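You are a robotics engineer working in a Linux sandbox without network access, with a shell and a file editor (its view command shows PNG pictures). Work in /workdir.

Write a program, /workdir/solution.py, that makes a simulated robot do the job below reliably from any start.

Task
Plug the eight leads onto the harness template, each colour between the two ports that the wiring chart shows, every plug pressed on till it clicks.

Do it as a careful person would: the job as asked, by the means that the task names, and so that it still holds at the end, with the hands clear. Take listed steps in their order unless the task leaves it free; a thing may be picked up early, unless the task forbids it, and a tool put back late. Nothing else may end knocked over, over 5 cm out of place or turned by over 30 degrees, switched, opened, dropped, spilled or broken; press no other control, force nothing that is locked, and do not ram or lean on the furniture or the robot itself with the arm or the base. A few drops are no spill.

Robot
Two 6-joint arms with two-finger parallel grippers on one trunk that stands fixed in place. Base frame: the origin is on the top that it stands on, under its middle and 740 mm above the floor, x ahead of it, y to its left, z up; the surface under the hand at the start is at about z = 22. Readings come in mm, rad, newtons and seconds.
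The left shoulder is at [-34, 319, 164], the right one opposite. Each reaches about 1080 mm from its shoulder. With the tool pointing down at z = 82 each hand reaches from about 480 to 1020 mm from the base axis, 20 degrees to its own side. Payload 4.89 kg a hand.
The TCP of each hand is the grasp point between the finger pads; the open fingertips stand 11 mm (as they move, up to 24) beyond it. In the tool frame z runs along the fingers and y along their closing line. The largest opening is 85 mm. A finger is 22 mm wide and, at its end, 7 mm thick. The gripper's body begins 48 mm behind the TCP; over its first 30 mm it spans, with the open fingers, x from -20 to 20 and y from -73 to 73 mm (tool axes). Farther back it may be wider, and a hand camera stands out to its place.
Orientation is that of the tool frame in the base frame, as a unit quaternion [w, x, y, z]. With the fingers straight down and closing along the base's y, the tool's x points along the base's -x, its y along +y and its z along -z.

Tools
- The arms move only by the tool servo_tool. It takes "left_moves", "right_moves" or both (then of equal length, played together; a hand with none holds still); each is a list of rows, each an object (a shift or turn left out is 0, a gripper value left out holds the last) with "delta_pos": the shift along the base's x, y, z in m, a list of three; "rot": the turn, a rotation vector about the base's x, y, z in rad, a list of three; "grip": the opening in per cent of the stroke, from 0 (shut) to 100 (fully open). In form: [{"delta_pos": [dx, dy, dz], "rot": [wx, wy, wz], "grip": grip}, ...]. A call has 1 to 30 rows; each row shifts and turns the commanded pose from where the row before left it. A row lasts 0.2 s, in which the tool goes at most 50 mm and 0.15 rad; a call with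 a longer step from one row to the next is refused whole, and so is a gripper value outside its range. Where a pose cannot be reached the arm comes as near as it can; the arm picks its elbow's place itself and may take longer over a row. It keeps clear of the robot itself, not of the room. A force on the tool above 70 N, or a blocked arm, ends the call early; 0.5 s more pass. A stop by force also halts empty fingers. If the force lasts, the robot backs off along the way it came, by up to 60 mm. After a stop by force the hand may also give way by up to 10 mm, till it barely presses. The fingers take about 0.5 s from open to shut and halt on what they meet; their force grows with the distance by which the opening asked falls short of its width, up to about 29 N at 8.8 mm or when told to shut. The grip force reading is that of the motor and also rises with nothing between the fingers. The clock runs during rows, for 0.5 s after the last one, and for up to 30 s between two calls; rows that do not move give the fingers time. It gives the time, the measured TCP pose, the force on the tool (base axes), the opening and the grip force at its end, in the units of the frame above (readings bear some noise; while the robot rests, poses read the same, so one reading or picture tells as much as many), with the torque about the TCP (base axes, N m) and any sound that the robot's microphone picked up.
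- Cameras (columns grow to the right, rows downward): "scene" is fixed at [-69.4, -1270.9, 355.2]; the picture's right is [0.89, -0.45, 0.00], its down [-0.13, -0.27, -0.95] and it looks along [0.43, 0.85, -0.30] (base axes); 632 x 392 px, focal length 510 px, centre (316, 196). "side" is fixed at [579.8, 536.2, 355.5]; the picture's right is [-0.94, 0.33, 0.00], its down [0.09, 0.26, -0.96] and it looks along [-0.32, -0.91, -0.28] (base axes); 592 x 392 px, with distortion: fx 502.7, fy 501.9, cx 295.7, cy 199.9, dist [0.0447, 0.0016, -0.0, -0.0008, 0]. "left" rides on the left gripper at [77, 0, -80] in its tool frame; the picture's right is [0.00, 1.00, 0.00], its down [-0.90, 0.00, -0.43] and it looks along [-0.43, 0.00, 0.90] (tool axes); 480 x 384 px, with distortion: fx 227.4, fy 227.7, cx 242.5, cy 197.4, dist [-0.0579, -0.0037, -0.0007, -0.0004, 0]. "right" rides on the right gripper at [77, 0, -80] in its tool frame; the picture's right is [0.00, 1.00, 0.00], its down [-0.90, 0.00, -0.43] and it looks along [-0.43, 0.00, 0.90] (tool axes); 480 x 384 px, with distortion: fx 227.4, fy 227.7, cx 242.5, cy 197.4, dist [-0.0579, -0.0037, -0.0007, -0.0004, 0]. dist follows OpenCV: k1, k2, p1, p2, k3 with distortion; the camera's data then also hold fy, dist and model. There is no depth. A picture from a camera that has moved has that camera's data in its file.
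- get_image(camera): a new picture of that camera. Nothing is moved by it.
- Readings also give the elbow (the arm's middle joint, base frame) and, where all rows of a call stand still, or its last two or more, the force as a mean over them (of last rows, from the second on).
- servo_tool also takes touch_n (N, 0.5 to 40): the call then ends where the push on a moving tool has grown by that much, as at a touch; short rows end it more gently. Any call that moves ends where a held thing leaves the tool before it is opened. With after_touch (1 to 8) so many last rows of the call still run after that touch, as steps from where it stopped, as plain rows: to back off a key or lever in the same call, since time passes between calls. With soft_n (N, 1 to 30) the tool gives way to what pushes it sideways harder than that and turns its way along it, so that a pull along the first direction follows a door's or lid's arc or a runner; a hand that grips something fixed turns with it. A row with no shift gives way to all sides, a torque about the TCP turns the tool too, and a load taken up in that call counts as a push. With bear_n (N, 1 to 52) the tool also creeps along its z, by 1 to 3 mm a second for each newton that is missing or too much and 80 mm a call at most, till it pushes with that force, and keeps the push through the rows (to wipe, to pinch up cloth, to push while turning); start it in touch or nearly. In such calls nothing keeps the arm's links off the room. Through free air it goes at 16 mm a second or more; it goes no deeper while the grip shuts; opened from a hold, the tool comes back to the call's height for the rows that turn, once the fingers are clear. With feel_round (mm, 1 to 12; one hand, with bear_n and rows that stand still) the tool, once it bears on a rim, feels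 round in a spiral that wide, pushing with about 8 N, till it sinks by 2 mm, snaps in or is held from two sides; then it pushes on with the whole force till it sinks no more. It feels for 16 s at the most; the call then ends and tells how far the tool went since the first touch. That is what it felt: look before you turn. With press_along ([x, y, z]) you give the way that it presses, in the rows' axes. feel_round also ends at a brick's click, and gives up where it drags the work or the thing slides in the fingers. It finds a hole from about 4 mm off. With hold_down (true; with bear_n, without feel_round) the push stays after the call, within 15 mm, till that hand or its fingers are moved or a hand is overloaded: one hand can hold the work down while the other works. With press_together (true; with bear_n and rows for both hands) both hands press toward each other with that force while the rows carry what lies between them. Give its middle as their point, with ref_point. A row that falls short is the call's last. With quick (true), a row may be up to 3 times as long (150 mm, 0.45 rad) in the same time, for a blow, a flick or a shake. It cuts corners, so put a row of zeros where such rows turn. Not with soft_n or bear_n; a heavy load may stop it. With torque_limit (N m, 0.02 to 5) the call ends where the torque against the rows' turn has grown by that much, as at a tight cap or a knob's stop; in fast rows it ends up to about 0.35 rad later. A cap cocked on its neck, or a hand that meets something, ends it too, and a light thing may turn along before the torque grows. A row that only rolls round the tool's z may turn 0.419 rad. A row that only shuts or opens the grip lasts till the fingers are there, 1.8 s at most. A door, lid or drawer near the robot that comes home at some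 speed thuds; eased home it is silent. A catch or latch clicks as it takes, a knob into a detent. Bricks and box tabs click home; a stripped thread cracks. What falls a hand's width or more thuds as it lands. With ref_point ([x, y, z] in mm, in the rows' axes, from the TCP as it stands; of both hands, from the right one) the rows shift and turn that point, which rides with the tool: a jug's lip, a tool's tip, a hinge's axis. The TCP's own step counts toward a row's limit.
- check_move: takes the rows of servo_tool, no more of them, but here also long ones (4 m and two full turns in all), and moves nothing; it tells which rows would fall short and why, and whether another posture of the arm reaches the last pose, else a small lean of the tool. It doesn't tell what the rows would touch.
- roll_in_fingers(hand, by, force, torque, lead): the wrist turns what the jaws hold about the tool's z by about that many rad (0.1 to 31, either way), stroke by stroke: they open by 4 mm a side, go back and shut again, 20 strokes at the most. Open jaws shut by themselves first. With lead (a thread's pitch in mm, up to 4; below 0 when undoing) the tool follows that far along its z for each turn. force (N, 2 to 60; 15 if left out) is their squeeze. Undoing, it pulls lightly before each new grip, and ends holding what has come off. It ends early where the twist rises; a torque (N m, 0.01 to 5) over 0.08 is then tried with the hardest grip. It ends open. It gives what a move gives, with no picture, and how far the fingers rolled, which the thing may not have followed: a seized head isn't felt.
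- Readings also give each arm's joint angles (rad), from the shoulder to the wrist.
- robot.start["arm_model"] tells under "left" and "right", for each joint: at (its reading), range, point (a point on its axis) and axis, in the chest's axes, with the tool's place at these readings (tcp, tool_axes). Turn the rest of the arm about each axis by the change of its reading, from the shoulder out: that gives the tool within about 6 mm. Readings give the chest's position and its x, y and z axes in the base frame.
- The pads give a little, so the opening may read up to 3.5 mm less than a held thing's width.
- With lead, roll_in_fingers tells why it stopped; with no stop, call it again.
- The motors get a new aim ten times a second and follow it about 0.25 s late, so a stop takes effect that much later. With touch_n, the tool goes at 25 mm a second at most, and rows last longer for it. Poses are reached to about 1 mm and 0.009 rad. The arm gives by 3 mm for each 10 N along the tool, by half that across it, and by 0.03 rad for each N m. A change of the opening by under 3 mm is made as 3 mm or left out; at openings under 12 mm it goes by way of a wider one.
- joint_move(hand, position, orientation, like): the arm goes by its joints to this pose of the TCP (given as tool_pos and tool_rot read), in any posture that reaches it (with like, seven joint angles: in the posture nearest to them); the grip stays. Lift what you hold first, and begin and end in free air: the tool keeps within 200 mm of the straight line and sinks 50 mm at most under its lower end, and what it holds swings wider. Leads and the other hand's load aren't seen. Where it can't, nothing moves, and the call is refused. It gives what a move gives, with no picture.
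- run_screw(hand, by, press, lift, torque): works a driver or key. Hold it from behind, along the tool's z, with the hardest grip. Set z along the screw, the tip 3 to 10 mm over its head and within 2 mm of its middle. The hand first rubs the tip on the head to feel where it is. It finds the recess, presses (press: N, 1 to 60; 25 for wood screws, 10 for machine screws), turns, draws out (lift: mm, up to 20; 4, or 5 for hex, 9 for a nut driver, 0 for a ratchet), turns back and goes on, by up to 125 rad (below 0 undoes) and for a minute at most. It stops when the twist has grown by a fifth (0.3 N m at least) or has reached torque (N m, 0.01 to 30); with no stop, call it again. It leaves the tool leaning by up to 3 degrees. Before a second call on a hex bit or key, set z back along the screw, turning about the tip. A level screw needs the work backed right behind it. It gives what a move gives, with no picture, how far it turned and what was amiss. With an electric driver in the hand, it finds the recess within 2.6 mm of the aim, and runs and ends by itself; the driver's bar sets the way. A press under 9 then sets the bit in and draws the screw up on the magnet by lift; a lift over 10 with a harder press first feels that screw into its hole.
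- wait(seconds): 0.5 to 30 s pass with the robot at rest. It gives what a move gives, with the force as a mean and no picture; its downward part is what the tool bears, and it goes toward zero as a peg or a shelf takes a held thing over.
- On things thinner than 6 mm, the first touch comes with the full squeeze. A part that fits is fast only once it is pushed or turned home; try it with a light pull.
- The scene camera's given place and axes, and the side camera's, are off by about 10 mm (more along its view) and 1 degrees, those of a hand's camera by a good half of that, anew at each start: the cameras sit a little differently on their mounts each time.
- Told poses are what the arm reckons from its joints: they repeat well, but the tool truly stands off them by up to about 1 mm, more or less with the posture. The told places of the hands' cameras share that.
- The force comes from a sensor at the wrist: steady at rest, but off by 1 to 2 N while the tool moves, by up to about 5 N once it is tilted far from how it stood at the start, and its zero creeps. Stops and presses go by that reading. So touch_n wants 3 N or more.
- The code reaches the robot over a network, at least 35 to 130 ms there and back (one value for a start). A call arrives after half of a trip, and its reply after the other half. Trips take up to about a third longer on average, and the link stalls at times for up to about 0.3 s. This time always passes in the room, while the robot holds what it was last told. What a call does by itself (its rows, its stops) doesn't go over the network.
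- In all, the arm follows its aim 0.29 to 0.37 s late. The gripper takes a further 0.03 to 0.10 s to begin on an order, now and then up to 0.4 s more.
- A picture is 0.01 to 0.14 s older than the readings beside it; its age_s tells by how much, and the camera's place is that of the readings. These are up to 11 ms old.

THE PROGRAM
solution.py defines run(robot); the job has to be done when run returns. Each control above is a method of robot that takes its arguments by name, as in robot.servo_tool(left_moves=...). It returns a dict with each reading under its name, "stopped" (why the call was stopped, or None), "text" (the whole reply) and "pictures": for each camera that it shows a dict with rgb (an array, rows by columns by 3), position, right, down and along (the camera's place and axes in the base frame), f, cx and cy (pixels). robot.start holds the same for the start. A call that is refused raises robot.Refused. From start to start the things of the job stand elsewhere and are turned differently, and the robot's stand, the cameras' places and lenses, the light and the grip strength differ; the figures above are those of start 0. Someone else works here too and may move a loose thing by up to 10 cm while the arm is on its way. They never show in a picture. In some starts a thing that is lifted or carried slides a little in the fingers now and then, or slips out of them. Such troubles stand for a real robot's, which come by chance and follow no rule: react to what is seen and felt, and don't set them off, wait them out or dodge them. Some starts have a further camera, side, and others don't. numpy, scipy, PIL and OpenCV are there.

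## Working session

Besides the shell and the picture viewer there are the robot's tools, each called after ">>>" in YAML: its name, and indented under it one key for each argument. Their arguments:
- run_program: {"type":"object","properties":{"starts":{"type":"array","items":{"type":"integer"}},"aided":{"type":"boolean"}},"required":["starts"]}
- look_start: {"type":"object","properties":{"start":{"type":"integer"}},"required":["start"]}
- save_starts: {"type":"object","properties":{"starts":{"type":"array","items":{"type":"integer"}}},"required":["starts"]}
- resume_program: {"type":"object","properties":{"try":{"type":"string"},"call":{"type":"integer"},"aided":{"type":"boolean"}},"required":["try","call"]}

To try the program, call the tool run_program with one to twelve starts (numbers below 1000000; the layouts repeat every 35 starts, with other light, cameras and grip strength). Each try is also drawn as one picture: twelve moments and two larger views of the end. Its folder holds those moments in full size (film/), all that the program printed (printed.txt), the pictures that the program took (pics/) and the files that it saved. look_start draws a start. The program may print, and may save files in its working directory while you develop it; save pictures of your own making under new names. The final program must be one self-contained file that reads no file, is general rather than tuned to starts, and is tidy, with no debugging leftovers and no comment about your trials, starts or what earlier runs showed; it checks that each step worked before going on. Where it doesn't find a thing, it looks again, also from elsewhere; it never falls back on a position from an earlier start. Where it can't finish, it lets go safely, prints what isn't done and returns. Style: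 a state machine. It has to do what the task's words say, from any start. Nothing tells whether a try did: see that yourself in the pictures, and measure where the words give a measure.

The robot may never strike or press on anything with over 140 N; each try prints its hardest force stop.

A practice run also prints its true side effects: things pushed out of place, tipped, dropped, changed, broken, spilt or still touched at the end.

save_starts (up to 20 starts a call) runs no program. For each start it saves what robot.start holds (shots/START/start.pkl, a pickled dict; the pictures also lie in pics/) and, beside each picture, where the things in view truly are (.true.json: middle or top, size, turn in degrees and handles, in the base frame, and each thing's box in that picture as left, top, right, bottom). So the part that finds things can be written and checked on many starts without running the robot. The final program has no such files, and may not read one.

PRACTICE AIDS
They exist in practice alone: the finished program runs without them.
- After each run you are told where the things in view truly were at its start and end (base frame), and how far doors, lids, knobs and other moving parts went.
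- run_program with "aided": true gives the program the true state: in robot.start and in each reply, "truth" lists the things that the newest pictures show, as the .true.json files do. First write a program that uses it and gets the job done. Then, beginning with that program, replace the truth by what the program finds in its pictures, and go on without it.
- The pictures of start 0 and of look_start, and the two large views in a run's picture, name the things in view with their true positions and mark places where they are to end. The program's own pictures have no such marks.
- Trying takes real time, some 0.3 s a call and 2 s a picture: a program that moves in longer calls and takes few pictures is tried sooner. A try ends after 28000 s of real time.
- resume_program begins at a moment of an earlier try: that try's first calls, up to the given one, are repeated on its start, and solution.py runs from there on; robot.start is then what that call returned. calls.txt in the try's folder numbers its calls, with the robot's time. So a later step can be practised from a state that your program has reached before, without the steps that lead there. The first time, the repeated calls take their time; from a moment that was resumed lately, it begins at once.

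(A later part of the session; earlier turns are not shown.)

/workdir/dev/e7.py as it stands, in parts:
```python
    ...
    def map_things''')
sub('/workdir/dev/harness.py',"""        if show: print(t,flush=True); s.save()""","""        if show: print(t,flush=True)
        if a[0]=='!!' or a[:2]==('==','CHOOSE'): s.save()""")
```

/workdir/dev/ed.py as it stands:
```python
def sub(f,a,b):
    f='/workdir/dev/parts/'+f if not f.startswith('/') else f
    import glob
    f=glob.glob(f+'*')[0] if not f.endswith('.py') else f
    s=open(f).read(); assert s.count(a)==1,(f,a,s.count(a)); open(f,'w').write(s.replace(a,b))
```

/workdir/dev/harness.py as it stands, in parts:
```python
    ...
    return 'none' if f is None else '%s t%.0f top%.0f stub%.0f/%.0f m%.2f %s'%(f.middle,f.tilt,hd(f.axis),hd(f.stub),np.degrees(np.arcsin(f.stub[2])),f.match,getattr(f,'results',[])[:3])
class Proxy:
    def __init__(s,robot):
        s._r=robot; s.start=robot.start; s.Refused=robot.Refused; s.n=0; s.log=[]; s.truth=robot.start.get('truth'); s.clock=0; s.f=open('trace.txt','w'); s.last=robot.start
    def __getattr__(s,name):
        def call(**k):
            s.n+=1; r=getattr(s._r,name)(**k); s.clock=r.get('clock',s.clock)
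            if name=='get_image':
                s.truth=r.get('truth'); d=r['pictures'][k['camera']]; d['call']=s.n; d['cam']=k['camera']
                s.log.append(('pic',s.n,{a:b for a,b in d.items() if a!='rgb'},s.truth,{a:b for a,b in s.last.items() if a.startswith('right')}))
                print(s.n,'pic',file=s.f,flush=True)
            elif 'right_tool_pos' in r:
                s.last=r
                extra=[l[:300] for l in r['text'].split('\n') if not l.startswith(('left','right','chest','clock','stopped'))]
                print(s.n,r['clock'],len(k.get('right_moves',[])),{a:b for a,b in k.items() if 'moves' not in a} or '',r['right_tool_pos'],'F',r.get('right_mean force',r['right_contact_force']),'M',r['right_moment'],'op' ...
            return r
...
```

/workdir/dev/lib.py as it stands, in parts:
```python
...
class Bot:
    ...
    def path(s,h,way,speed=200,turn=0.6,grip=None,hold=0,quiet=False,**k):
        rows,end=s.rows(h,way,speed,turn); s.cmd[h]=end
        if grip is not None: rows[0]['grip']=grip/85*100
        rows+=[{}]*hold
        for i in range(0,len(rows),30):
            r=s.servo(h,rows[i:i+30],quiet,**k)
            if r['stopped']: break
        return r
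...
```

>>> run_program:
  starts: [7,13,18,3,0,2,12,17]
  aided: true

```text
start 7: the program did not end by itself; ended at 25186 s after 26767 calls; force stops 0; side effects: none; picture: runs/015_start7/film.png
truly, at the start (base frame, mm): white lead middle [240.0, -91.0, 6.0]; white plug middle [156.0, -82.0, 10.0], turned 24.0 degrees; white plug middle [300.0, -151.0, 10.0], turned 104.0 degrees; yellow lead middle [316.0, -765.0, 5.0]; yellow plug middle [204.0, -780.0, 10.0], turned 29.0 degrees; yellow plug middle [423.0, -801.0, 10.0], turned 139.0 degrees; blue lead middle [296.0, -538.0, 4.0]; blue plug middle [152.0, -561.0, 10.0], turned 32.0 degrees; blue plug middle [435.0, -584.0, 10.0], turned 138.0 degrees; green lead middle [431.0, -703.0, 5.0]; green plug middle [310.0, -685.0, 10.0], turned 14.0 degrees; green plug middle [531.0, -773.0, 10.0], turned 122.0 degrees; purple lead middle [366.0, 54.0, 6.0]; purple plug middle [286.0, 16.0, 10.0], turned 64.0 degrees; purple plug middle [447.0, 19.0, 10.0], turned 116.0 degrees; orange lead middle [341.0, -643.0, 5.0]
truly, at the end (base frame, mm): white lead middle [412.0, -207.0, 32.0]; white plug middle [352.0, -226.0, 37.0], turned 76.0 degrees; white plug middle [431.0, -261.0, 37.0], turned 44.0 degrees; yellow lead middle [439.0, -303.0, 44.0]; yellow plug middle [432.0, -384.0, 37.0], turned 28.0 degrees; yellow plug middle [354.0, -270.0, 37.0], turned 16.0 degrees; blue lead middle [203.0, -579.0, 11.0]; blue plug middle [163.0, -693.0, 11.0], turned 51.0 degrees; blue plug middle [284.0, -576.0, 10.0], turned 106.0 degrees; green lead middle [361.0, -260.0, 38.0]; green plug middle [353.0, -353.0, 37.0], turned 38.0 degrees; green plug middle [277.0, -227.0, 37.0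], turned 37.0 degrees; purple lead middle [219.0, -215.0, 14.0]; purple plug middle [207.0, -119.0, 8.0], turned -99.0 degrees; purple plug middle [272.0, -271.0, 37.0], turned 178.0 degrees; orange lead middle [263.0, -418.0, 27.0]

start 13: the program ran to its end; ended at 1417 s after 769 calls; force stops 1, the hardest at 86 N; side effects: none; picture: runs/015_start13/film.png
truly, at the start (base frame, mm): white lead middle [412.0, -76.0, 6.0]; white plug middle [330.0, -97.0, 10.0], turned 45.0 degrees; white plug middle [489.0, -112.0, 10.0], turned 125.0 degrees; yellow lead middle [396.0, -756.0, 6.0]; yellow plug middle [283.0, -757.0, 10.0], turned 22.0 degrees; yellow plug middle [498.0, -805.0, 10.0], turned 132.0 degrees; blue lead middle [420.0, -610.0, 4.0]; blue plug middle [274.0, -623.0, 10.0], turned 29.0 degrees; blue plug middle [555.0, -665.0, 10.0], turned 135.0 degrees; green lead middle [343.0, -745.0, 5.0]; green plug middle [220.0, -747.0, 10.0], turned 24.0 degrees; green plug middle [453.0, -798.0, 10.0], turned 132.0 degrees; purple lead middle [326.0, 39.0, 6.0]; purple plug middle [238.0, 30.0, 10.0], turned 44.0 degrees; purple plug middle [391.0, -22.0, 10.0], turned 98.0 degrees; orange lead middle [341.0, -569.0, 5.0]
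truly, at the end (base frame, mm): white lead middle [406.0, -207.0, 33.0]; white plug middle [431.0, -261.0, 37.0], turned 57.0 degrees; white plug middle [352.0, -226.0, 37.0], turned 75.0 degrees; yellow lead middle [435.0, -299.0, 38.0]; yellow plug middle [431.0, -383.0, 37.0], turned 41.0 degrees; yellow plug middle [354.0, -270.0, 37.0], turned 19.0 degrees; blue lead middle [329.0, -427.0, 35.0]; blue plug middle [349.0, -314.0, 37.0], turned -152.0 degrees; blue plug middle [426.0, -507.0, 38.0], turned -175.0 degrees; green lead middle [364.0, -262.0, 41.0]; green plug middle [278.0, -228.0, 37.0], turned 26.0 degrees; green plug middle [354.0, -353.0, 37.0], turned 38.0 degrees; purple lead middle [241.0, -320.0, 41.0]; purple plug middle [272.0, -379.0, 37.0], turned -177.0 degrees; purple plug middle [272.0, -271.0, 37.0], turned 177.0 degrees; orange lead middle [259.0, -401.0, 29.0]
All eight leads are plugged on.

start 18: the program ran to its end; ended at 1539 s after 793 calls; force stops 1, the hardest at 70 N; side effects: none; picture: runs/015_start18/film.png
truly, at the start (base frame, mm): white lead middle [261.0, -154.0, 13.0]; white plug middle [181.0, -187.0, 10.0], turned 53.0 degrees; white plug middle [341.0, -180.0, 10.0], turned 133.0 degrees; yellow lead middle [251.0, -702.0, 5.0]; yellow plug middle [143.0, -668.0, 10.0], turned 4.0 degrees; yellow plug middle [332.0, -780.0, 10.0], turned 114.0 degrees; blue lead middle [424.0, -619.0, 4.0]; blue plug middle [279.0, -633.0, 10.0], turned 29.0 degrees; blue plug middle [560.0, -672.0, 10.0], turned 135.0 degrees; green lead middle [408.0, -714.0, 5.0]; green plug middle [285.0, -721.0, 10.0], turned 26.0 degrees; green plug middle [520.0, -763.0, 10.0], turned 134.0 degrees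; purple lead middle [189.0, -23.0, 6.0]; purple plug middle [143.0, -99.0, 10.0], turned 97.0 degrees; purple plug middle [277.0, -9.0, 10.0], turned 151.0 degrees; orange lead middle [377.0, -644.0, 5.0]
truly, at the end (base frame, mm): white lead middle [404.0, -242.0, 62.0]; white plug middle [352.0, -226.0, 37.0], turned 76.0 degrees; white plug middle [430.0, -282.0, 32.0], turned 54.0 degrees; yellow lead middle [367.0, -334.0, 42.0]; yellow plug middle [427.0, -387.0, 38.0], turned -147.0 degrees; yellow plug middle [349.0, -273.0, 37.0], turned -141.0 degrees; blue lead middle [407.0, -184.0, 19.0]; blue plug middle [353.0, -310.0, 40.0], turned 50.0 degrees; blue plug middle [511.0, -127.0, 8.0], turned 178.0 degrees; green lead middle [360.0, -258.0, 41.0]; green plug middle [354.0, -353.0, 37.0], turned 38.0 degrees; green plug middle [278.0, -227.0, 38.0], turned 37.0 degrees; purple lead middle [239.0, -325.0, 39.0]; purple plug middle [272.0, -271.0, 37.0], turned 179.0 degrees; purple plug middle [273.0, -379.0, 38.0], turned -179.0 degrees; orange lead middle [368.0, -361.0, 45.0]
Not done: blue at switch b, blue at bridge, white at neck.

start 3: the program ran to its end; ended at 1459 s after 827 calls; force stops 0; side effects: none; picture: runs/015_start3/film.png
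truly, at the start (base frame, mm): white lead middle [231.0, -96.0, 7.0]; white plug middle [171.0, -156.0, 10.0], turned 76.0 degrees; white plug middle [316.0, -87.0, 10.0], turned 155.0 degrees; yellow lead middle [275.0, -753.0, 9.0]; yellow plug middle [191.0, -810.0, 10.0], turned 80.0 degrees; yellow plug middle [338.0, -760.0, 8.0], turned -18.0 degrees; blue lead middle [257.0, -615.0, 4.0]; blue plug middle [123.0, -673.0, 10.0], turned 47.0 degrees; blue plug middle [403.0, -625.0, 10.0], turned 153.0 degrees; green lead middle [440.0, -647.0, 5.0]; green plug middle [325.0, -688.0, 10.0], turned 42.0 degrees; green plug middle [562.0, -663.0, 10.0], turned 150.0 degrees; purple lead middle [241.0, -88.0, 6.0]; purple plug middle [153.0, -87.0, 10.0], turned 38.0 degrees; purple plug middle [298.0, -156.0, 10.0], turned 92.0 degrees; orange lead middle [379.0, -705.0, 5.0]
truly, at the end (base frame, mm): white lead middle [408.0, -206.0, 29.0]; white plug middle [430.0, -261.0, 37.0], turned 58.0 degrees; white plug middle [352.0, -226.0, 37.0], turned 71.0 degrees; yellow lead middle [419.0, -206.0, 29.0]; yellow plug middle [354.0, -270.0, 37.0], turned 18.0 degrees; yellow plug middle [431.0, -143.0, 10.0], turned 112.0 degrees; blue lead middle [436.0, -390.0, 36.0]; blue plug middle [354.0, -313.0, 37.0], turned 7.0 degrees; blue plug middle [430.0, -504.0, 37.0], turned 62.0 degrees; green lead middle [364.0, -267.0, 42.0]; green plug middle [278.0, -228.0, 37.0], turned 26.0 degrees; green plug middle [353.0, -353.0, 38.0], turned 37.0 degrees; purple lead middle [236.0, -322.0, 32.0]; purple plug middle [272.0, -271.0, 37.0], turned 179.0 degrees; purple plug middle [272.0, -379.0, 38.0], turned 180.0 degrees; orange lead middle [395.0, -303.0,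 45.0]
Not done: red at battery, orange at volume out, orange at preamp in, yellow at middle.

start 0: the program ran to its end; ended at 1593 s after 864 calls; force stops 1, the hardest at 70 N; side effects: none; picture: runs/015_start0/film.png
truly, at the start (base frame, mm): white lead middle [261.0, -113.0, 6.0]; white plug middle [176.0, -98.0, 10.0], turned 16.0 degrees; white plug middle [315.0, -176.0, 10.0], turned 96.0 degrees; yellow lead middle [265.0, -769.0, 5.0]; yellow plug middle [169.0, -780.0, 10.0], turned 44.0 degrees; yellow plug middle [362.0, -776.0, 8.0], turned -143.0 degrees; blue lead middle [318.0, -614.0, 5.0]; blue plug middle [177.0, -652.0, 10.0], turned 41.0 degrees; blue plug middle [426.0, -640.0, 7.0], turned 32.0 degrees; green lead middle [288.0, -701.0, 5.0]; green plug middle [177.0, -754.0, 10.0], turned 48.0 degrees; green plug middle [410.0, -705.0, 10.0], turned 156.0 degrees; purple lead middle [337.0, 58.0, 6.0]; purple plug middle [250.0, 38.0, 10.0], turned 53.0 degrees; purple plug middle [409.0, 9.0, 10.0], turned 107.0 degrees; orange lead middle [453.0, -645.0, 5.0]
truly, at the end (base frame, mm): white lead middle [408.0, -205.0, 31.0]; white plug middle [352.0, -226.0, 37.0], turned 75.0 degrees; white plug middle [431.0, -260.0, 37.0], turned 58.0 degrees; yellow lead middle [390.0, -189.0, 30.0]; yellow plug middle [365.0, -85.0, 12.0], turned -45.0 degrees; yellow plug middle [411.0, -296.0, 32.0], turned 117.0 degrees; blue lead middle [416.0, -367.0, 45.0]; blue plug middle [354.0, -313.0, 37.0], turned 8.0 degrees; blue plug middle [430.0, -504.0, 38.0], turned 69.0 degrees; green lead middle [362.0, -260.0, 45.0]; green plug middle [353.0, -353.0, 37.0], turned 39.0 degrees; green plug middle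 [278.0, -228.0, 37.0], turned 24.0 degrees; purple lead middle [227.0, -315.0, 37.0]; purple plug middle [272.0, -378.0, 37.0], turned 155.0 degrees; purple plug middle [272.0, -271.0, 37.0], turned 177.0 degrees; orange lead middle [355.0, -352.0, 39.0]
Not done: red at battery, yellow at switch m, yellow at middle.

start 2: the program ran to its end; ended at 1540 s after 793 calls; force stops 0; side effects: none; picture: runs/015_start2/film.png
truly, at the start (base frame, mm): white lead middle [363.0, -74.0, 6.0]; white plug middle [283.0, -103.0, 10.0], turned 50.0 degrees; white plug middle [443.0, -102.0, 10.0], turned 130.0 degrees; yellow lead middle [252.0, -770.0, 9.0]; yellow plug middle [172.0, -779.0, 10.0], turned 58.0 degrees; yellow plug middle [270.0, -811.0, 8.0], turned -96.0 degrees; blue lead middle [442.0, -644.0, 5.0]; blue plug middle [299.0, -617.0, 10.0], turned 13.0 degrees; blue plug middle [557.0, -734.0, 10.0], turned 119.0 degrees; green lead middle [368.0, -757.0, 5.0]; green plug middle [249.0, -803.0, 10.0], turned 32.0 degrees; green plug middle [492.0, -742.0, 10.0], turned 167.0 degrees; purple lead middle [439.0, 4.0, 6.0]; purple plug middle [349.0, 7.0, 10.0], turned 47.0 degrees; purple plug middle [524.0, -34.0, 8.0], turned 116.0 degrees; orange lead middle [323.0, -598.0, 5.0]
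truly, at the end (base frame, mm): white lead middle [411.0, -207.0, 33.0]; white plug middle [352.0, -226.0, 37.0], turned 75.0 degrees; white plug middle [431.0, -261.0, 38.0], turned 53.0 degrees; yellow lead middle [411.0, -211.0, 30.0]; yellow plug middle [354.0, -270.0, 37.0], turned 18.0 degrees; yellow plug middle [409.0, -149.0, 10.0], turned 139.0 degrees; blue lead middle [446.0, -383.0, 39.0]; blue plug middle [432.0, -506.0, 37.0], turned 27.0 degrees; blue plug middle [354.0, -313.0, 37.0], turned 6.0 degrees; green lead middle [363.0, -262.0, 37.0]; green plug middle [353.0, -353.0, 38.0], turned 39.0 degrees; green plug middle [278.0, -228.0, 37.0], turned 25.0 degrees; purple lead middle [244.0, -320.0, 43.0]; purple plug middle [272.0, -270.0, 38.0], turned 165.0 degrees; purple plug middle [272.0, -379.0, 37.0], turned -176.0 degrees; orange lead middle [270.0, -415.0, 38.0]
Not done: yellow at middle.

start 12: the program ran to its end; ended at 1387 s after 758 calls; force stops 0; side effects: none; picture: runs/015_start12/film.png
truly, at the start (base frame, mm): white lead middle [217.0, -178.0, 6.0]; white plug middle [145.0, -223.0, 10.0], turned 63.0 degrees; white plug middle [301.0, -188.0, 10.0], turned 143.0 degrees; yellow lead middle [437.0, -756.0, 5.0]; yellow plug middle [325.0, -746.0, 10.0], turned 17.0 degrees; yellow plug middle [533.0, -814.0, 10.0], turned 127.0 degrees; blue lead middle [348.0, -621.0, 21.0]; blue plug middle [479.0, -589.0, 7.0], turned -152.0 degrees; blue plug middle [265.0, -593.0, 7.0], turned 56.0 degrees; green lead middle [351.0, -727.0, 5.0]; green plug middle [230.0, -746.0, 10.0], turned 31.0 degrees; green plug middle [467.0, -766.0, 10.0], turned 139.0 degrees; purple lead middle [392.0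, -71.0, 6.0]; purple plug middle [310.0, -106.0, 10.0], turned 61.0 degrees; purple plug middle [471.0, -110.0, 10.0], turned 115.0 degrees; orange lead middle [276.0, -648.0, 5.0]
truly, at the end (base frame, mm): white lead middle [404.0, -203.0, 32.0]; white plug middle [352.0, -226.0, 37.0], turned 75.0 degrees; white plug middle [429.0, -260.0, 37.0], turned 82.0 degrees; yellow lead middle [433.0, -298.0, 38.0]; yellow plug middle [431.0, -383.0, 37.0], turned 41.0 degrees; yellow plug middle [354.0, -270.0, 37.0], turned 20.0 degrees; blue lead middle [385.0, -282.0, 35.0]; blue plug middle [468.0, -190.0, 11.0], turned -132.0 degrees; blue plug middle [353.0, -315.0, 38.0], turned -44.0 degrees; green lead middle [365.0, -264.0, 40.0]; green plug middle [353.0, -353.0, 37.0], turned 38.0 degrees; green plug middle [278.0, -228.0, 37.0], turned 25.0 degrees; purple lead middle [240.0, -323.0, 39.0]; purple plug middle [272.0, -271.0, 37.0], turned 179.0 degrees; purple plug middle [272.0, -379.0, 37.0], turned -179.0 degrees; orange lead middle [261.0, -408.0, 36.0]
Not done: blue at bridge.

start 17: the program ran to its end; ended at 37 s after 20 calls; force stops 0; side effects: none; picture: runs/015_start17/film.png
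truly, at the start (base frame, mm): white lead middle [352.0, -84.0, 6.0]; white plug middle [268.0, -83.0, 10.0], turned 30.0 degrees; white plug middle [418.0, -137.0, 10.0], turned 110.0 degrees; yellow lead middle [216.0, -804.0, 2.0]; yellow plug middle [115.0, -781.0, 7.0], turned -79.0 degrees; yellow plug middle [315.0, -792.0, 7.0], turned -72.0 degrees; blue lead middle [223.0, -637.0, 4.0]; blue plug middle [104.0, -722.0, 10.0], turned 59.0 degrees; blue plug middle [368.0, -616.0, 10.0], turned 165.0 degrees; green lead middle [373.0, -724.0, 5.0]; green plug middle [268.0, -787.0, 10.0], turned 52.0 degrees; green plug middle [495.0, -715.0, 10.0], turned 161.0 degrees; purple lead middle [316.0, 9.0, 6.0]; purple plug middle [228.0, -5.0, 10.0], turned 48.0 degrees; purple plug middle [384.0, -48.0, 10.0], turned 102.0 degrees; orange lead middle [319.0, -687.0, 5.0]
truly, at the end (base frame, mm): white lead middle [352.0, -84.0, 6.0]; white plug middle [268.0, -83.0, 10.0], turned 30.0 degrees; white plug middle [418.0, -137.0, 10.0], turned 110.0 degrees; yellow lead middle [216.0, -804.0, 2.0]; yellow plug middle [115.0, -781.0, 7.0], turned -79.0 degrees; yellow plug middle [315.0, -792.0, 7.0], turned -72.0 degrees; blue lead middle [223.0, -637.0, 4.0]; blue plug middle [104.0, -722.0, 10.0], turned 59.0 degrees; blue plug middle [368.0, -616.0, 10.0], turned 165.0 degrees; green lead middle [373.0, -724.0, 5.0]; green plug middle [268.0, -787.0, 10.0], turned 52.0 degrees; green plug middle [495.0, -715.0, 10.0], turned 161.0 degrees; purple lead middle [316.0, 9.0, 6.0]; purple plug middle [228.0, -5.0, 10.0], turned 48.0 degrees; purple plug middle [384.0, -48.0, 10.0], turned 102.0 degrees; orange lead middle [319.0, -687.0, 5.0]
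Not done: red at battery, red at preamp 9v, orange at volume out, orange at preamp in, yellow at switch m, yellow at middle, green at volume in, green at switch out, blue at switch b, blue at bridge, purple at tone, purple at volume t, white at switch n, white at neck, black at jack, black at preamp out.
```

```bash
cd /workdir/runs; du -sh 015_*; for s in 13 18 3 0 2 12 17; do echo "== $s"; grep -n '^# !!\|^# real\|Traceback' 015_start$s/trace.txt | cut -c1-170; done; echo == 7; grep -n '^# !!' 015_start7/trace.txt | head; tail -12 015_start7/trace.txt | cut -c1-160
```

```text
75M	015_start0
87M	015_start12
71M	015_start13
9.2M	015_start17
86M	015_start18
87M	015_start2
99M	015_start3
1.7G	015_start7
== 13
133:# !! PICK white the plug lay askew in the fingers
156:# !! PICK white the fingers are empty
432:# !! PICK yellow the fingers are empty
866:# !! PICK purple the arm fell short
887:# !! PICK purple the arm fell short
1176:# real 2494 cpu 56 sim 1417.4
== 18
120:# !! PRESS blue the plug did not click
219:# !! LOCATE white no plug of that colour can be got at
242:# !! LOCATE white no plug of that colour can be got at
265:# !! LOCATE white no plug of that colour can be got at
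288:# !! LOCATE white no plug of that colour can be got at
528:# !! LAY_OUT blue the cord is caught
676:# !! LAY_OUT blue the cord is caught
712:# !! LAY_OUT blue the cord is caught
719:# !! SET_ASIDE blue the cord is caught
908:# !! PICK purple the fingers are empty
931:# !! PICK purple the fingers are empty
1229:# real 2696 cpu 65 sim 1538.4
== 3
75:# !! PICK red the fingers met something on their way down
146:# !! PICK white the fingers met something on their way down
168:# !! PICK white the fingers met something on their way down
289:# !! LOCATE yellow no plug of that colour can be got at
312:# !! LOCATE yellow no plug of that colour can be got at
335:# !! LOCATE yellow no plug of that colour can be got at
358:# !! LOCATE yellow no plug of that colour can be got at
770:# !! SET_ASIDE red there is no place to put the plug down
809:# !! SET_ASIDE red there is no place to put the plug down
839:# !! LOCATE red no plug of that colour can be got at
871:# !! LAY_OUT orange the rows must be a list of 1 to 30 entries
878:# !! SET_ASIDE orange the cord is caught
987:# !! SET_ASIDE black the cord is caught
1057:# !! SET_ASIDE black the cord is caught
1124:# !! BRING black the cord is caught
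1204:# !! LOCATE orange no plug of that colour can be got at
1222:# !! LOCATE orange no plug of that colour can be got at
1233:# real 2418 cpu 75 sim 1459.2
== 0
140:# !! PICK blue the fingers are empty
287:# !! PICK white the fingers are empty
520:# !! PICK red the fingers are empty
559:# !! LAY_OUT yellow the rows must be a list of 1 to 30 entries
708:# !! PLUG_IN red the plug does not find its pin
750:# !! LAY_OUT yellow the cord is caught
855:# !! PICK red the plug lay askew in the fingers
881:# !! PICK red the cord is caught
1053:# !! LAY_OUT yellow the cord is caught
1103:# !! LAY_OUT yellow the cord is caught
1350:# real 2882 cpu 69 sim 1593.2
== 2
356:# !! PICK white the plug lay askew in the fingers
664:# !! BRING orange the arm fell short
700:# !! BRING orange the arm fell short
736:# !! BRING orange the arm fell short
1140:# !! SET_ASIDE yellow there is no place to put the plug down
1163:# !! LOCATE yellow no plug of that colour can be got at
1186:# !! LOCATE yellow no plug of that colour can be got at
1209:# !! LOCATE yellow no plug of that colour can be got at
1220:# real 2715 cpu 63 sim 1539.6
== 12
336:# !! PICK blue the cord is caught
343:# !! SET_ASIDE blue the cord is caught
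384:# !! SET_ASIDE blue the cord is caught
414:# !! LOCATE blue no plug of that colour can be got at
616:# !! BRING black the cord is caught
652:# !! SET_ASIDE black the cord is caught
808:# !! BRING orange the arm fell short
940:# !! PICK purple the fingers are empty
1147:# real 2597 cpu 58 sim 1387.1
== 17
22:# !! READ_CHART None the arm fell short
27:# real 41 cpu 6 sim 36.5
== 7
177:# !! LAY_OUT red the arm fell short
184:# !! SET_ASIDE red the arm fell short
194:# !! LOCATE blue the arm fell short
204:# !! LOCATE yellow the arm fell short
401:# !! PICK purple the arm fell short
422:# !! PICK purple the arm fell short
443:# !! PICK purple the arm fell short
464:# !! PICK purple the arm fell short
501:# !! LAY_OUT blue the cord is caught
587:# !! LOCATE yellow no plug of that colour can be got at
26762 25180.9 1  [70.7, -78.9, 936.5] F [-0.84, -0.72, 2.52] M [-0.09, 0.19, -0.11] op 85.1 0.1  
26763 25181.7 2  [70.6, -78.9, 937.4] F [-0.9, -0.3, 2.6] M [-0.14, 0.22, -0.11] op 85.1 0.2  
# == CHOOSE black
# == FINISH black
26764 25183.4 23  [70.5, -78.7, 936.4] F [-1.1, -0.1, 2.7] M [-0.16, 0.21, -0.14] op 85.1 0.0  
# !! FINISH black the arm fell short
# == RECOVER black
26765 pic
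# snap trouble 26765
26766 25185.0 1  [70.5, -78.7, 936.4] F [-0.91, -0.23, 2.72] M [-0.12, 0.21, -0.1] op 85.1 0.1  
26767 25185.9 2  [70.8, -78.7, 937.5] F [-1.4, -0.5, 3.3] M [-0.2, 0.21, -0.15] op 85.1 0.1  
# == CHOOSE black
```

```bash
cd /workdir/runs; python - <<'E'
import glob,os
for f in glob.glob('015_start7/pics/*'):
    if int(os.path.basename(f).split('_')[0])>400: os.remove(f)
E
head -1500 015_start7/trace.txt > /tmp/t7; mv /tmp/t7 015_start7/trace.txt; rm -f 015_start7/log.pkl; du -sh 015_start7
cd ../dev; python - <<'E'
from ed import sub
sub('/workdir/dev/harness.py',"            s.n+=1; r=","            if time.time()-s.t0>LIMIT or s.n>1800: raise RuntimeError('watchdog')\n            s.n+=1; r=")
sub('/workdir/dev/harness.py',"s._r=robot; ","s._r=robot; s.t0=time.time(); ")
sub('/workdir/dev/harness.py',"class Proxy:","LIMIT=4200\nclass Proxy:")
E
cd ../runs; c(){ sed -n "$2p" 015_start$1/trace.txt | grep -v ' pic$' | sed 's/ M \[[^]]*\]//' | cut -c1-260; echo; }; c 17 14,23; c 7 160,186; c 7 394,401;  c 13 860,866; c 2 650,664; c 12 802,808
```

```text
39M	015_start7
12 19.4 9  [350.8, -353.6, 155.6] F [-0.6, 0.8, 0.6] op 85.1 0.1  
# == READ_CHART None
14 26.6 7  [401.6, -386.9, 295.2] F [-0.6, -1.5, 0.2] op 85.1 0.0  
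16 28.8 5  [308.4, -484.1, 138.3] F [0.1, -0.4, 0.8] op 85.1 0.0  
17 31.5 10  [238.5, -542.4, 144.8] F [-0.1, -0.1, 0.1] op 85.1 0.1  
18 32.9 6  [254.8, -466.0, 144.8] F [-0.7, 0.1, 0.2] op 85.1 0.0  
# !! READ_CHART None the arm fell short
# == FINISH None

# exam red [ 344.7 -124.9   11. ] [ 344.  -125.3   11.9] t1 top11 stub151/1 m0.96 [(66, 1), (330, 89), (333, 91)]
# plan red grasp [ 344.  -125.3    4.9  151.5   -0.5] op 30.0 beta 0.0 stub 0.0 cost 0.1 port preamp 9v yaw -89.97 astray -12.0 cost 1.16 spot [ 276.9 -684.     0. ]
# == PICK red
122 207.9 29  [343.4, -125.1, 63.3] F [0.01, -0.73, 0.91] op 29.5 0.0  
123 209.9 7 {'touch_n': 6} [343.9, -125.8, 29.2] F [-0.7, -0.4, 0.4] op 29.5 0.1  
124 211.0 1  [343.9, -125.8, 29.3] F [-0.73, -0.64, 0.75] op 16.0 38.7  
# snap gripped 125
126 213.5 2 {'touch_n': 7} [338.7, -123.3, 71.3] F [0.0, -0.1, 0.1] op 16.0 38.7  
# == LAY_OUT red
# layout 1 6 -28.0
127 223.8 6 {'touch_n': 7} [224.5, -169.9, 273.4] F [0.0, -0.1, -0.7] op 16.0 38.7  
# snap peeled 128
129 227.8 17  [249.6, -404.1, 273.1] F [0.2, 0.0, -0.4] op 16.0 38.9  
130 228.6 21  [249.6, -405.0, 273.2] F [-0.6, 0.5, 0.1] op 16.0 38.5  
# !! LAY_OUT red the arm fell short
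# == RECOVER red
# snap trouble 131
# == SET_ASIDE red
# setting [ 254.7 -719.3    5.    57.9    0. ] from (array([ 302.7, -635.3,    0. ]), array([ 276.9, -684. ,    0. ]))
132 229.6 9 {'touch_n': 7} [249.6, -405.0, 273.2] F [-0.4, 0.8, 0.2] op 16.0 38.6  
# !! SET_ASIDE red the arm fell short
# == RECOVER red

259 468.6 4  [246.1, -122.5, 83.2] F [0.2, 0.4, 0.3] op 84.8 0.0  
# exam purple [ 206.1 -118.1   11. ] [ 206.9 -117.3    9. ] t91 top171 stub-99/8 m0.92 [(126, 91), (273, 90), (274, 90)]
# plan purple grasp [ 206.3 -117.1   10.7  161.5   55.7] op 36.0 beta -35.0 stub 98.43 cost 8.33
# == PICK purple
261 472.8 14  [232.8, -113.9, 74.8] F [-0.7, 0.5, 0.6] op 35.6 0.0  
262 475.8 16  [194.7, -106.9, 62.0] F [0.9, 1.3, 0.0] op 35.6 0.0  
# !! PICK purple the arm fell short

572 1025.0 5  [302.9, -96.9, 81.1] F [-0.4, -0.7, -0.6] op 85.2 0.1  
# exam purple [ 206.7 -117.2   11. ] [ 207.2 -116.3    8.8] t91 top170 stub-100/9 m0.92 [(120, 91), (256, 90), (272, 1)]
# plan purple grasp [ 206.8 -116.2   10.9  169.7   55.5] op 36.0 beta -35.0 stub 98.93 cost 6.75
# == PICK purple
574 1029.0 16  [205.9, -106.1, 64.5] F [1.7, -2.1, 1.1] op 36.4 0.0  
# !! PICK purple the arm fell short

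428 829.2 5  [217.5, -688.4, 81.5] F [0.5, 1.1, -0.8] op 85.3 0.1  
# exam orange [ 318.1 -684.2   11. ] [ 318.5 -684.6   11.7] t0 top-112 stub48/0 m0.95 [(82, 0), (301, 90), (336, 91)]
# plan orange grasp [ 323.5 -679.1    7.5   47.9  -15.5] op 30.0 beta -15.0 stub 0.0 cost 0.53 port volume out yaw -154.92 astray -12.0 cost 0.65 spot None
# == PICK orange
430 835.7 24  [319.1, -683.8, 66.4] F [0.12, 1.38, -0.5] op 29.9 0.1  
431 838.0 8 {'touch_n': 6} [319.3, -683.6, 30.9] F [-0.4, 1.1, 0.1] op 29.9 0.0  
432 839.2 1  [319.3, -683.6, 31.0] F [-0.47, 1.61, 0.15] op 15.9 34.2  
# snap gripped 433
434 841.8 2 {'touch_n': 7} [323.2, -679.0, 72.9] F [-0.2, 0.9, -0.7] op 15.9 33.8  
# == BRING orange
435 853.9 16 {'touch_n': 7} [295.8, -506.3, 259.4] F [0.0, 1.1, -0.8] op 15.9 34.3  
436 854.8 15 {'touch_n': 7} [295.6, -504.1, 258.8] F [-0.3, 0.7, 0.1] op 15.9 33.9  
# !! BRING orange the arm fell short

# snap gripped 537
538 969.3 2 {'touch_n': 7} [276.2, -667.2, 73.3] F [-0.4, 1.2, -0.6] op 16.0 34.7  
# == BRING orange
539 977.8 20 {'touch_n': 7} [272.2, -560.4, 227.0] F [0.7, 0.5, 0.8] op 16.0 34.4  
540 978.7 19 {'touch_n': 7} [272.2, -560.4, 226.9] F [1.0, 0.6, 1.0] op 16.0 34.2  
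# !! BRING orange the arm fell short
```

```bash
cd /workdir; ls; ls dev dev/parts; wc -l dev/parts/*; cat solution.py; cat dev/harness.py
```

```text
dev
pics
runs
shots
solution.py
start0
dev:
H.npy
__pycache__
a.png
b.png
ba0.py
build.py
cal010.pkl
cal_all.py
cam.py
cm.py
cm2.py
col.py
core.py
crops.py
crops2.py
dry.py
e1.py
e2.py
e3.py
e4.py
e5.py
e6.py
e7.py
ed.py
harness.py
kin.py
lib.py
m0.png
m1.png
m16.png
m2.png
mont.py
parts
q0.pkl
snaps.py
stereo.py
t1.py
t10.py
t11.py
t12.py
t13.py
t14.py
t15.py
t16.py
t17.py
t18.py
t2.py
t3.py
t4.py
t5.py
t6.py
t7.py
t8.py
t9.py
tile.py
viz.py

dev/parts:
p1_base.py
p2_colour.py
p3_board.py
p4_arm.py
p5_look.py
p6_plan.py
p7_job.py
  153 dev/parts/p1_base.py
  269 dev/parts/p2_colour.py
  148 dev/parts/p3_board.py
  249 dev/parts/p4_arm.py
  250 dev/parts/p5_look.py
  251 dev/parts/p6_plan.py
  332 dev/parts/p7_job.py
 1652 total
import os; os.environ['OMP_NUM_THREADS']=os.environ['OPENBLAS_NUM_THREADS']='1'
import sys; sys.path.insert(0,'/workdir/dev')
import core, harness
run=harness.guarded(core.run)
import pickle,time,sys,traceback,numpy as np
np.set_printoptions(suppress=True,precision=1,linewidth=220)
def desc(f):
    hd=lambda v:np.degrees(np.arctan2(v[1],v[0]))
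    return 'none' if f is None else '%s t%.0f top%.0f stub%.0f/%.0f m%.2f %s'%(f.middle,f.tilt,hd(f.axis),hd(f.stub),np.degrees(np.arcsin(f.stub[2])),f.match,getattr(f,'results',[])[:3])
LIMIT=4200
class Proxy:
    def __init__(s,robot):
        s._r=robot; s.t0=time.time(); s.start=robot.start; s.Refused=robot.Refused; s.n=0; s.log=[]; s.truth=robot.start.get('truth'); s.clock=0; s.f=open('trace.txt','w'); s.last=robot.start
    def __getattr__(s,name):
        def call(**k):
            if time.time()-s.t0>LIMIT or s.n>1800: raise RuntimeError('watchdog')
            s.n+=1; r=getattr(s._r,name)(**k); s.clock=r.get('clock',s.clock)
            if name=='get_image':
                s.truth=r.get('truth'); d=r['pictures'][k['camera']]; d['call']=s.n; d['cam']=k['camera']
                s.log.append(('pic',s.n,{a:b for a,b in d.items() if a!='rgb'},s.truth,{a:b for a,b in s.last.items() if a.startswith('right')}))
                print(s.n,'pic',file=s.f,flush=True)
            elif 'right_tool_pos' in r:
                s.last=r
                extra=[l[:300] for l in r['text'].split('\n') if not l.startswith(('left','right','chest','clock','stopped'))]
                print(s.n,r['clock'],len(k.get('right_moves',[])),{a:b for a,b in k.items() if 'moves' not in a} or '',r['right_tool_pos'],'F',r.get('right_mean force',r['right_contact_force']),'M',r['right_moment'],'op',r['right_opening'],r['right_grasp_force'],(r['stopped'] or '').replace('the force on the tool changed by as much as was asked','TOUCH').split('; the commanded')[0],extra or '',file=s.f,flush=True)
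            return r
        return call
    def note(s,*a,show=False):
        t=' '.join(str(round(float(x),2)) if isinstance(x,(float,np.floating)) else str(x) for x in a)
        print('#',t,file=s.f,flush=True)
        if show: print(t,flush=True)
        if a[0]=='!!' or a[:2]==('==','CHOOSE'): s.save()
    def keep(s,tag,obj): s.log.append((tag,s.n,obj))
    def pics(s,n=1): return [e[1] for e in s.log if e[0]=='pic'][-n:]
    def exam(s,c,p,f):
        if f is not None: f.patches=None; f.results=[(round(r[0]),round(r[1].tilt)) for r in sorted(f.results,key=lambda r:r[0])]
        s.keep('exam',(c,p,s.pics(3),f)); s.note('exam',c,p,desc(f))
    def plan(s,j):
        g,p=j.grasp,j.plan; s.keep('plan',(j.lead.colour,j.plug,g,p))
        s.note('plan',j.lead.colour,'grasp',g.pose,'op',g.opening,'beta',g.pitch,'stub',g.stub,'cost',g.cost,*(('port',p.port,'yaw',p.yaw,'astray',(p.yaw+g.stub-j.lead.stub_wish(p.port)+180)%360-180,'cost',p.cost,'spot',p.spot) if p else ()))
    def snap(s,tag,j):
        j.hand.look(); s.keep('snap',(tag,j.lead and j.lead.colour,s.n,j.grasp,j.plan)); s.note('snap',tag,s.n)
    def plugs(s,c): return [t for t in s.truth or [] if t['name']==c+' plug']
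    def save(s): pickle.dump(s.log,open('log.pkl','wb'))
def guarded(fn):
    def run(robot):
        R=Proxy(robot); t0=time.time(); c0=time.process_time()
        try: fn(R)
        except Exception: 
            t=traceback.format_exc(); print(t[-700:]); print(t,file=R.f,flush=True)
        R.note('real',round(time.time()-t0),'cpu',round(time.process_time()-c0),'sim',R.clock); R.save()
    return run
def loadlog(run):
    import cv2
    L=pickle.load(open(run+'/log.pkl','rb'))
    import glob,os
    files=sorted((f for f in glob.glob(run+'/pics/*_right.png') if int(os.path.basename(f).split('_')[0])>0),key=lambda f:int(os.path.basename(f).split('_')[0]))
    ents=[e for e in L if e[0]=='pic' and e[2]['cam']=='right']
    files=files[len(files)-len(ents):] if len(files)>len(ents) else files
    idx={e[1]:(e,f) for e,f in zip(ents,files)}
    class Pics(dict):
        order=[e[1] for e in ents]
        def __missing__(s,n):
            e,f=idx[n]; d=dict(e[2]); d['rgb']=cv2.imread(f)[:,:,::-1].copy(); d['truth']=e[3]; d['state']=e[4]; d['file']=f; s[n]=d; return d
    return L,Pics()
def park(R):
    d=(np.array([400,400,380])-R.start['left_tool_pos'])/1000; n=int(np.linalg.norm(d)/.048)+1
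    return R.servo_tool(left_moves=[{'delta_pos':list(d/n)}]*n)
```

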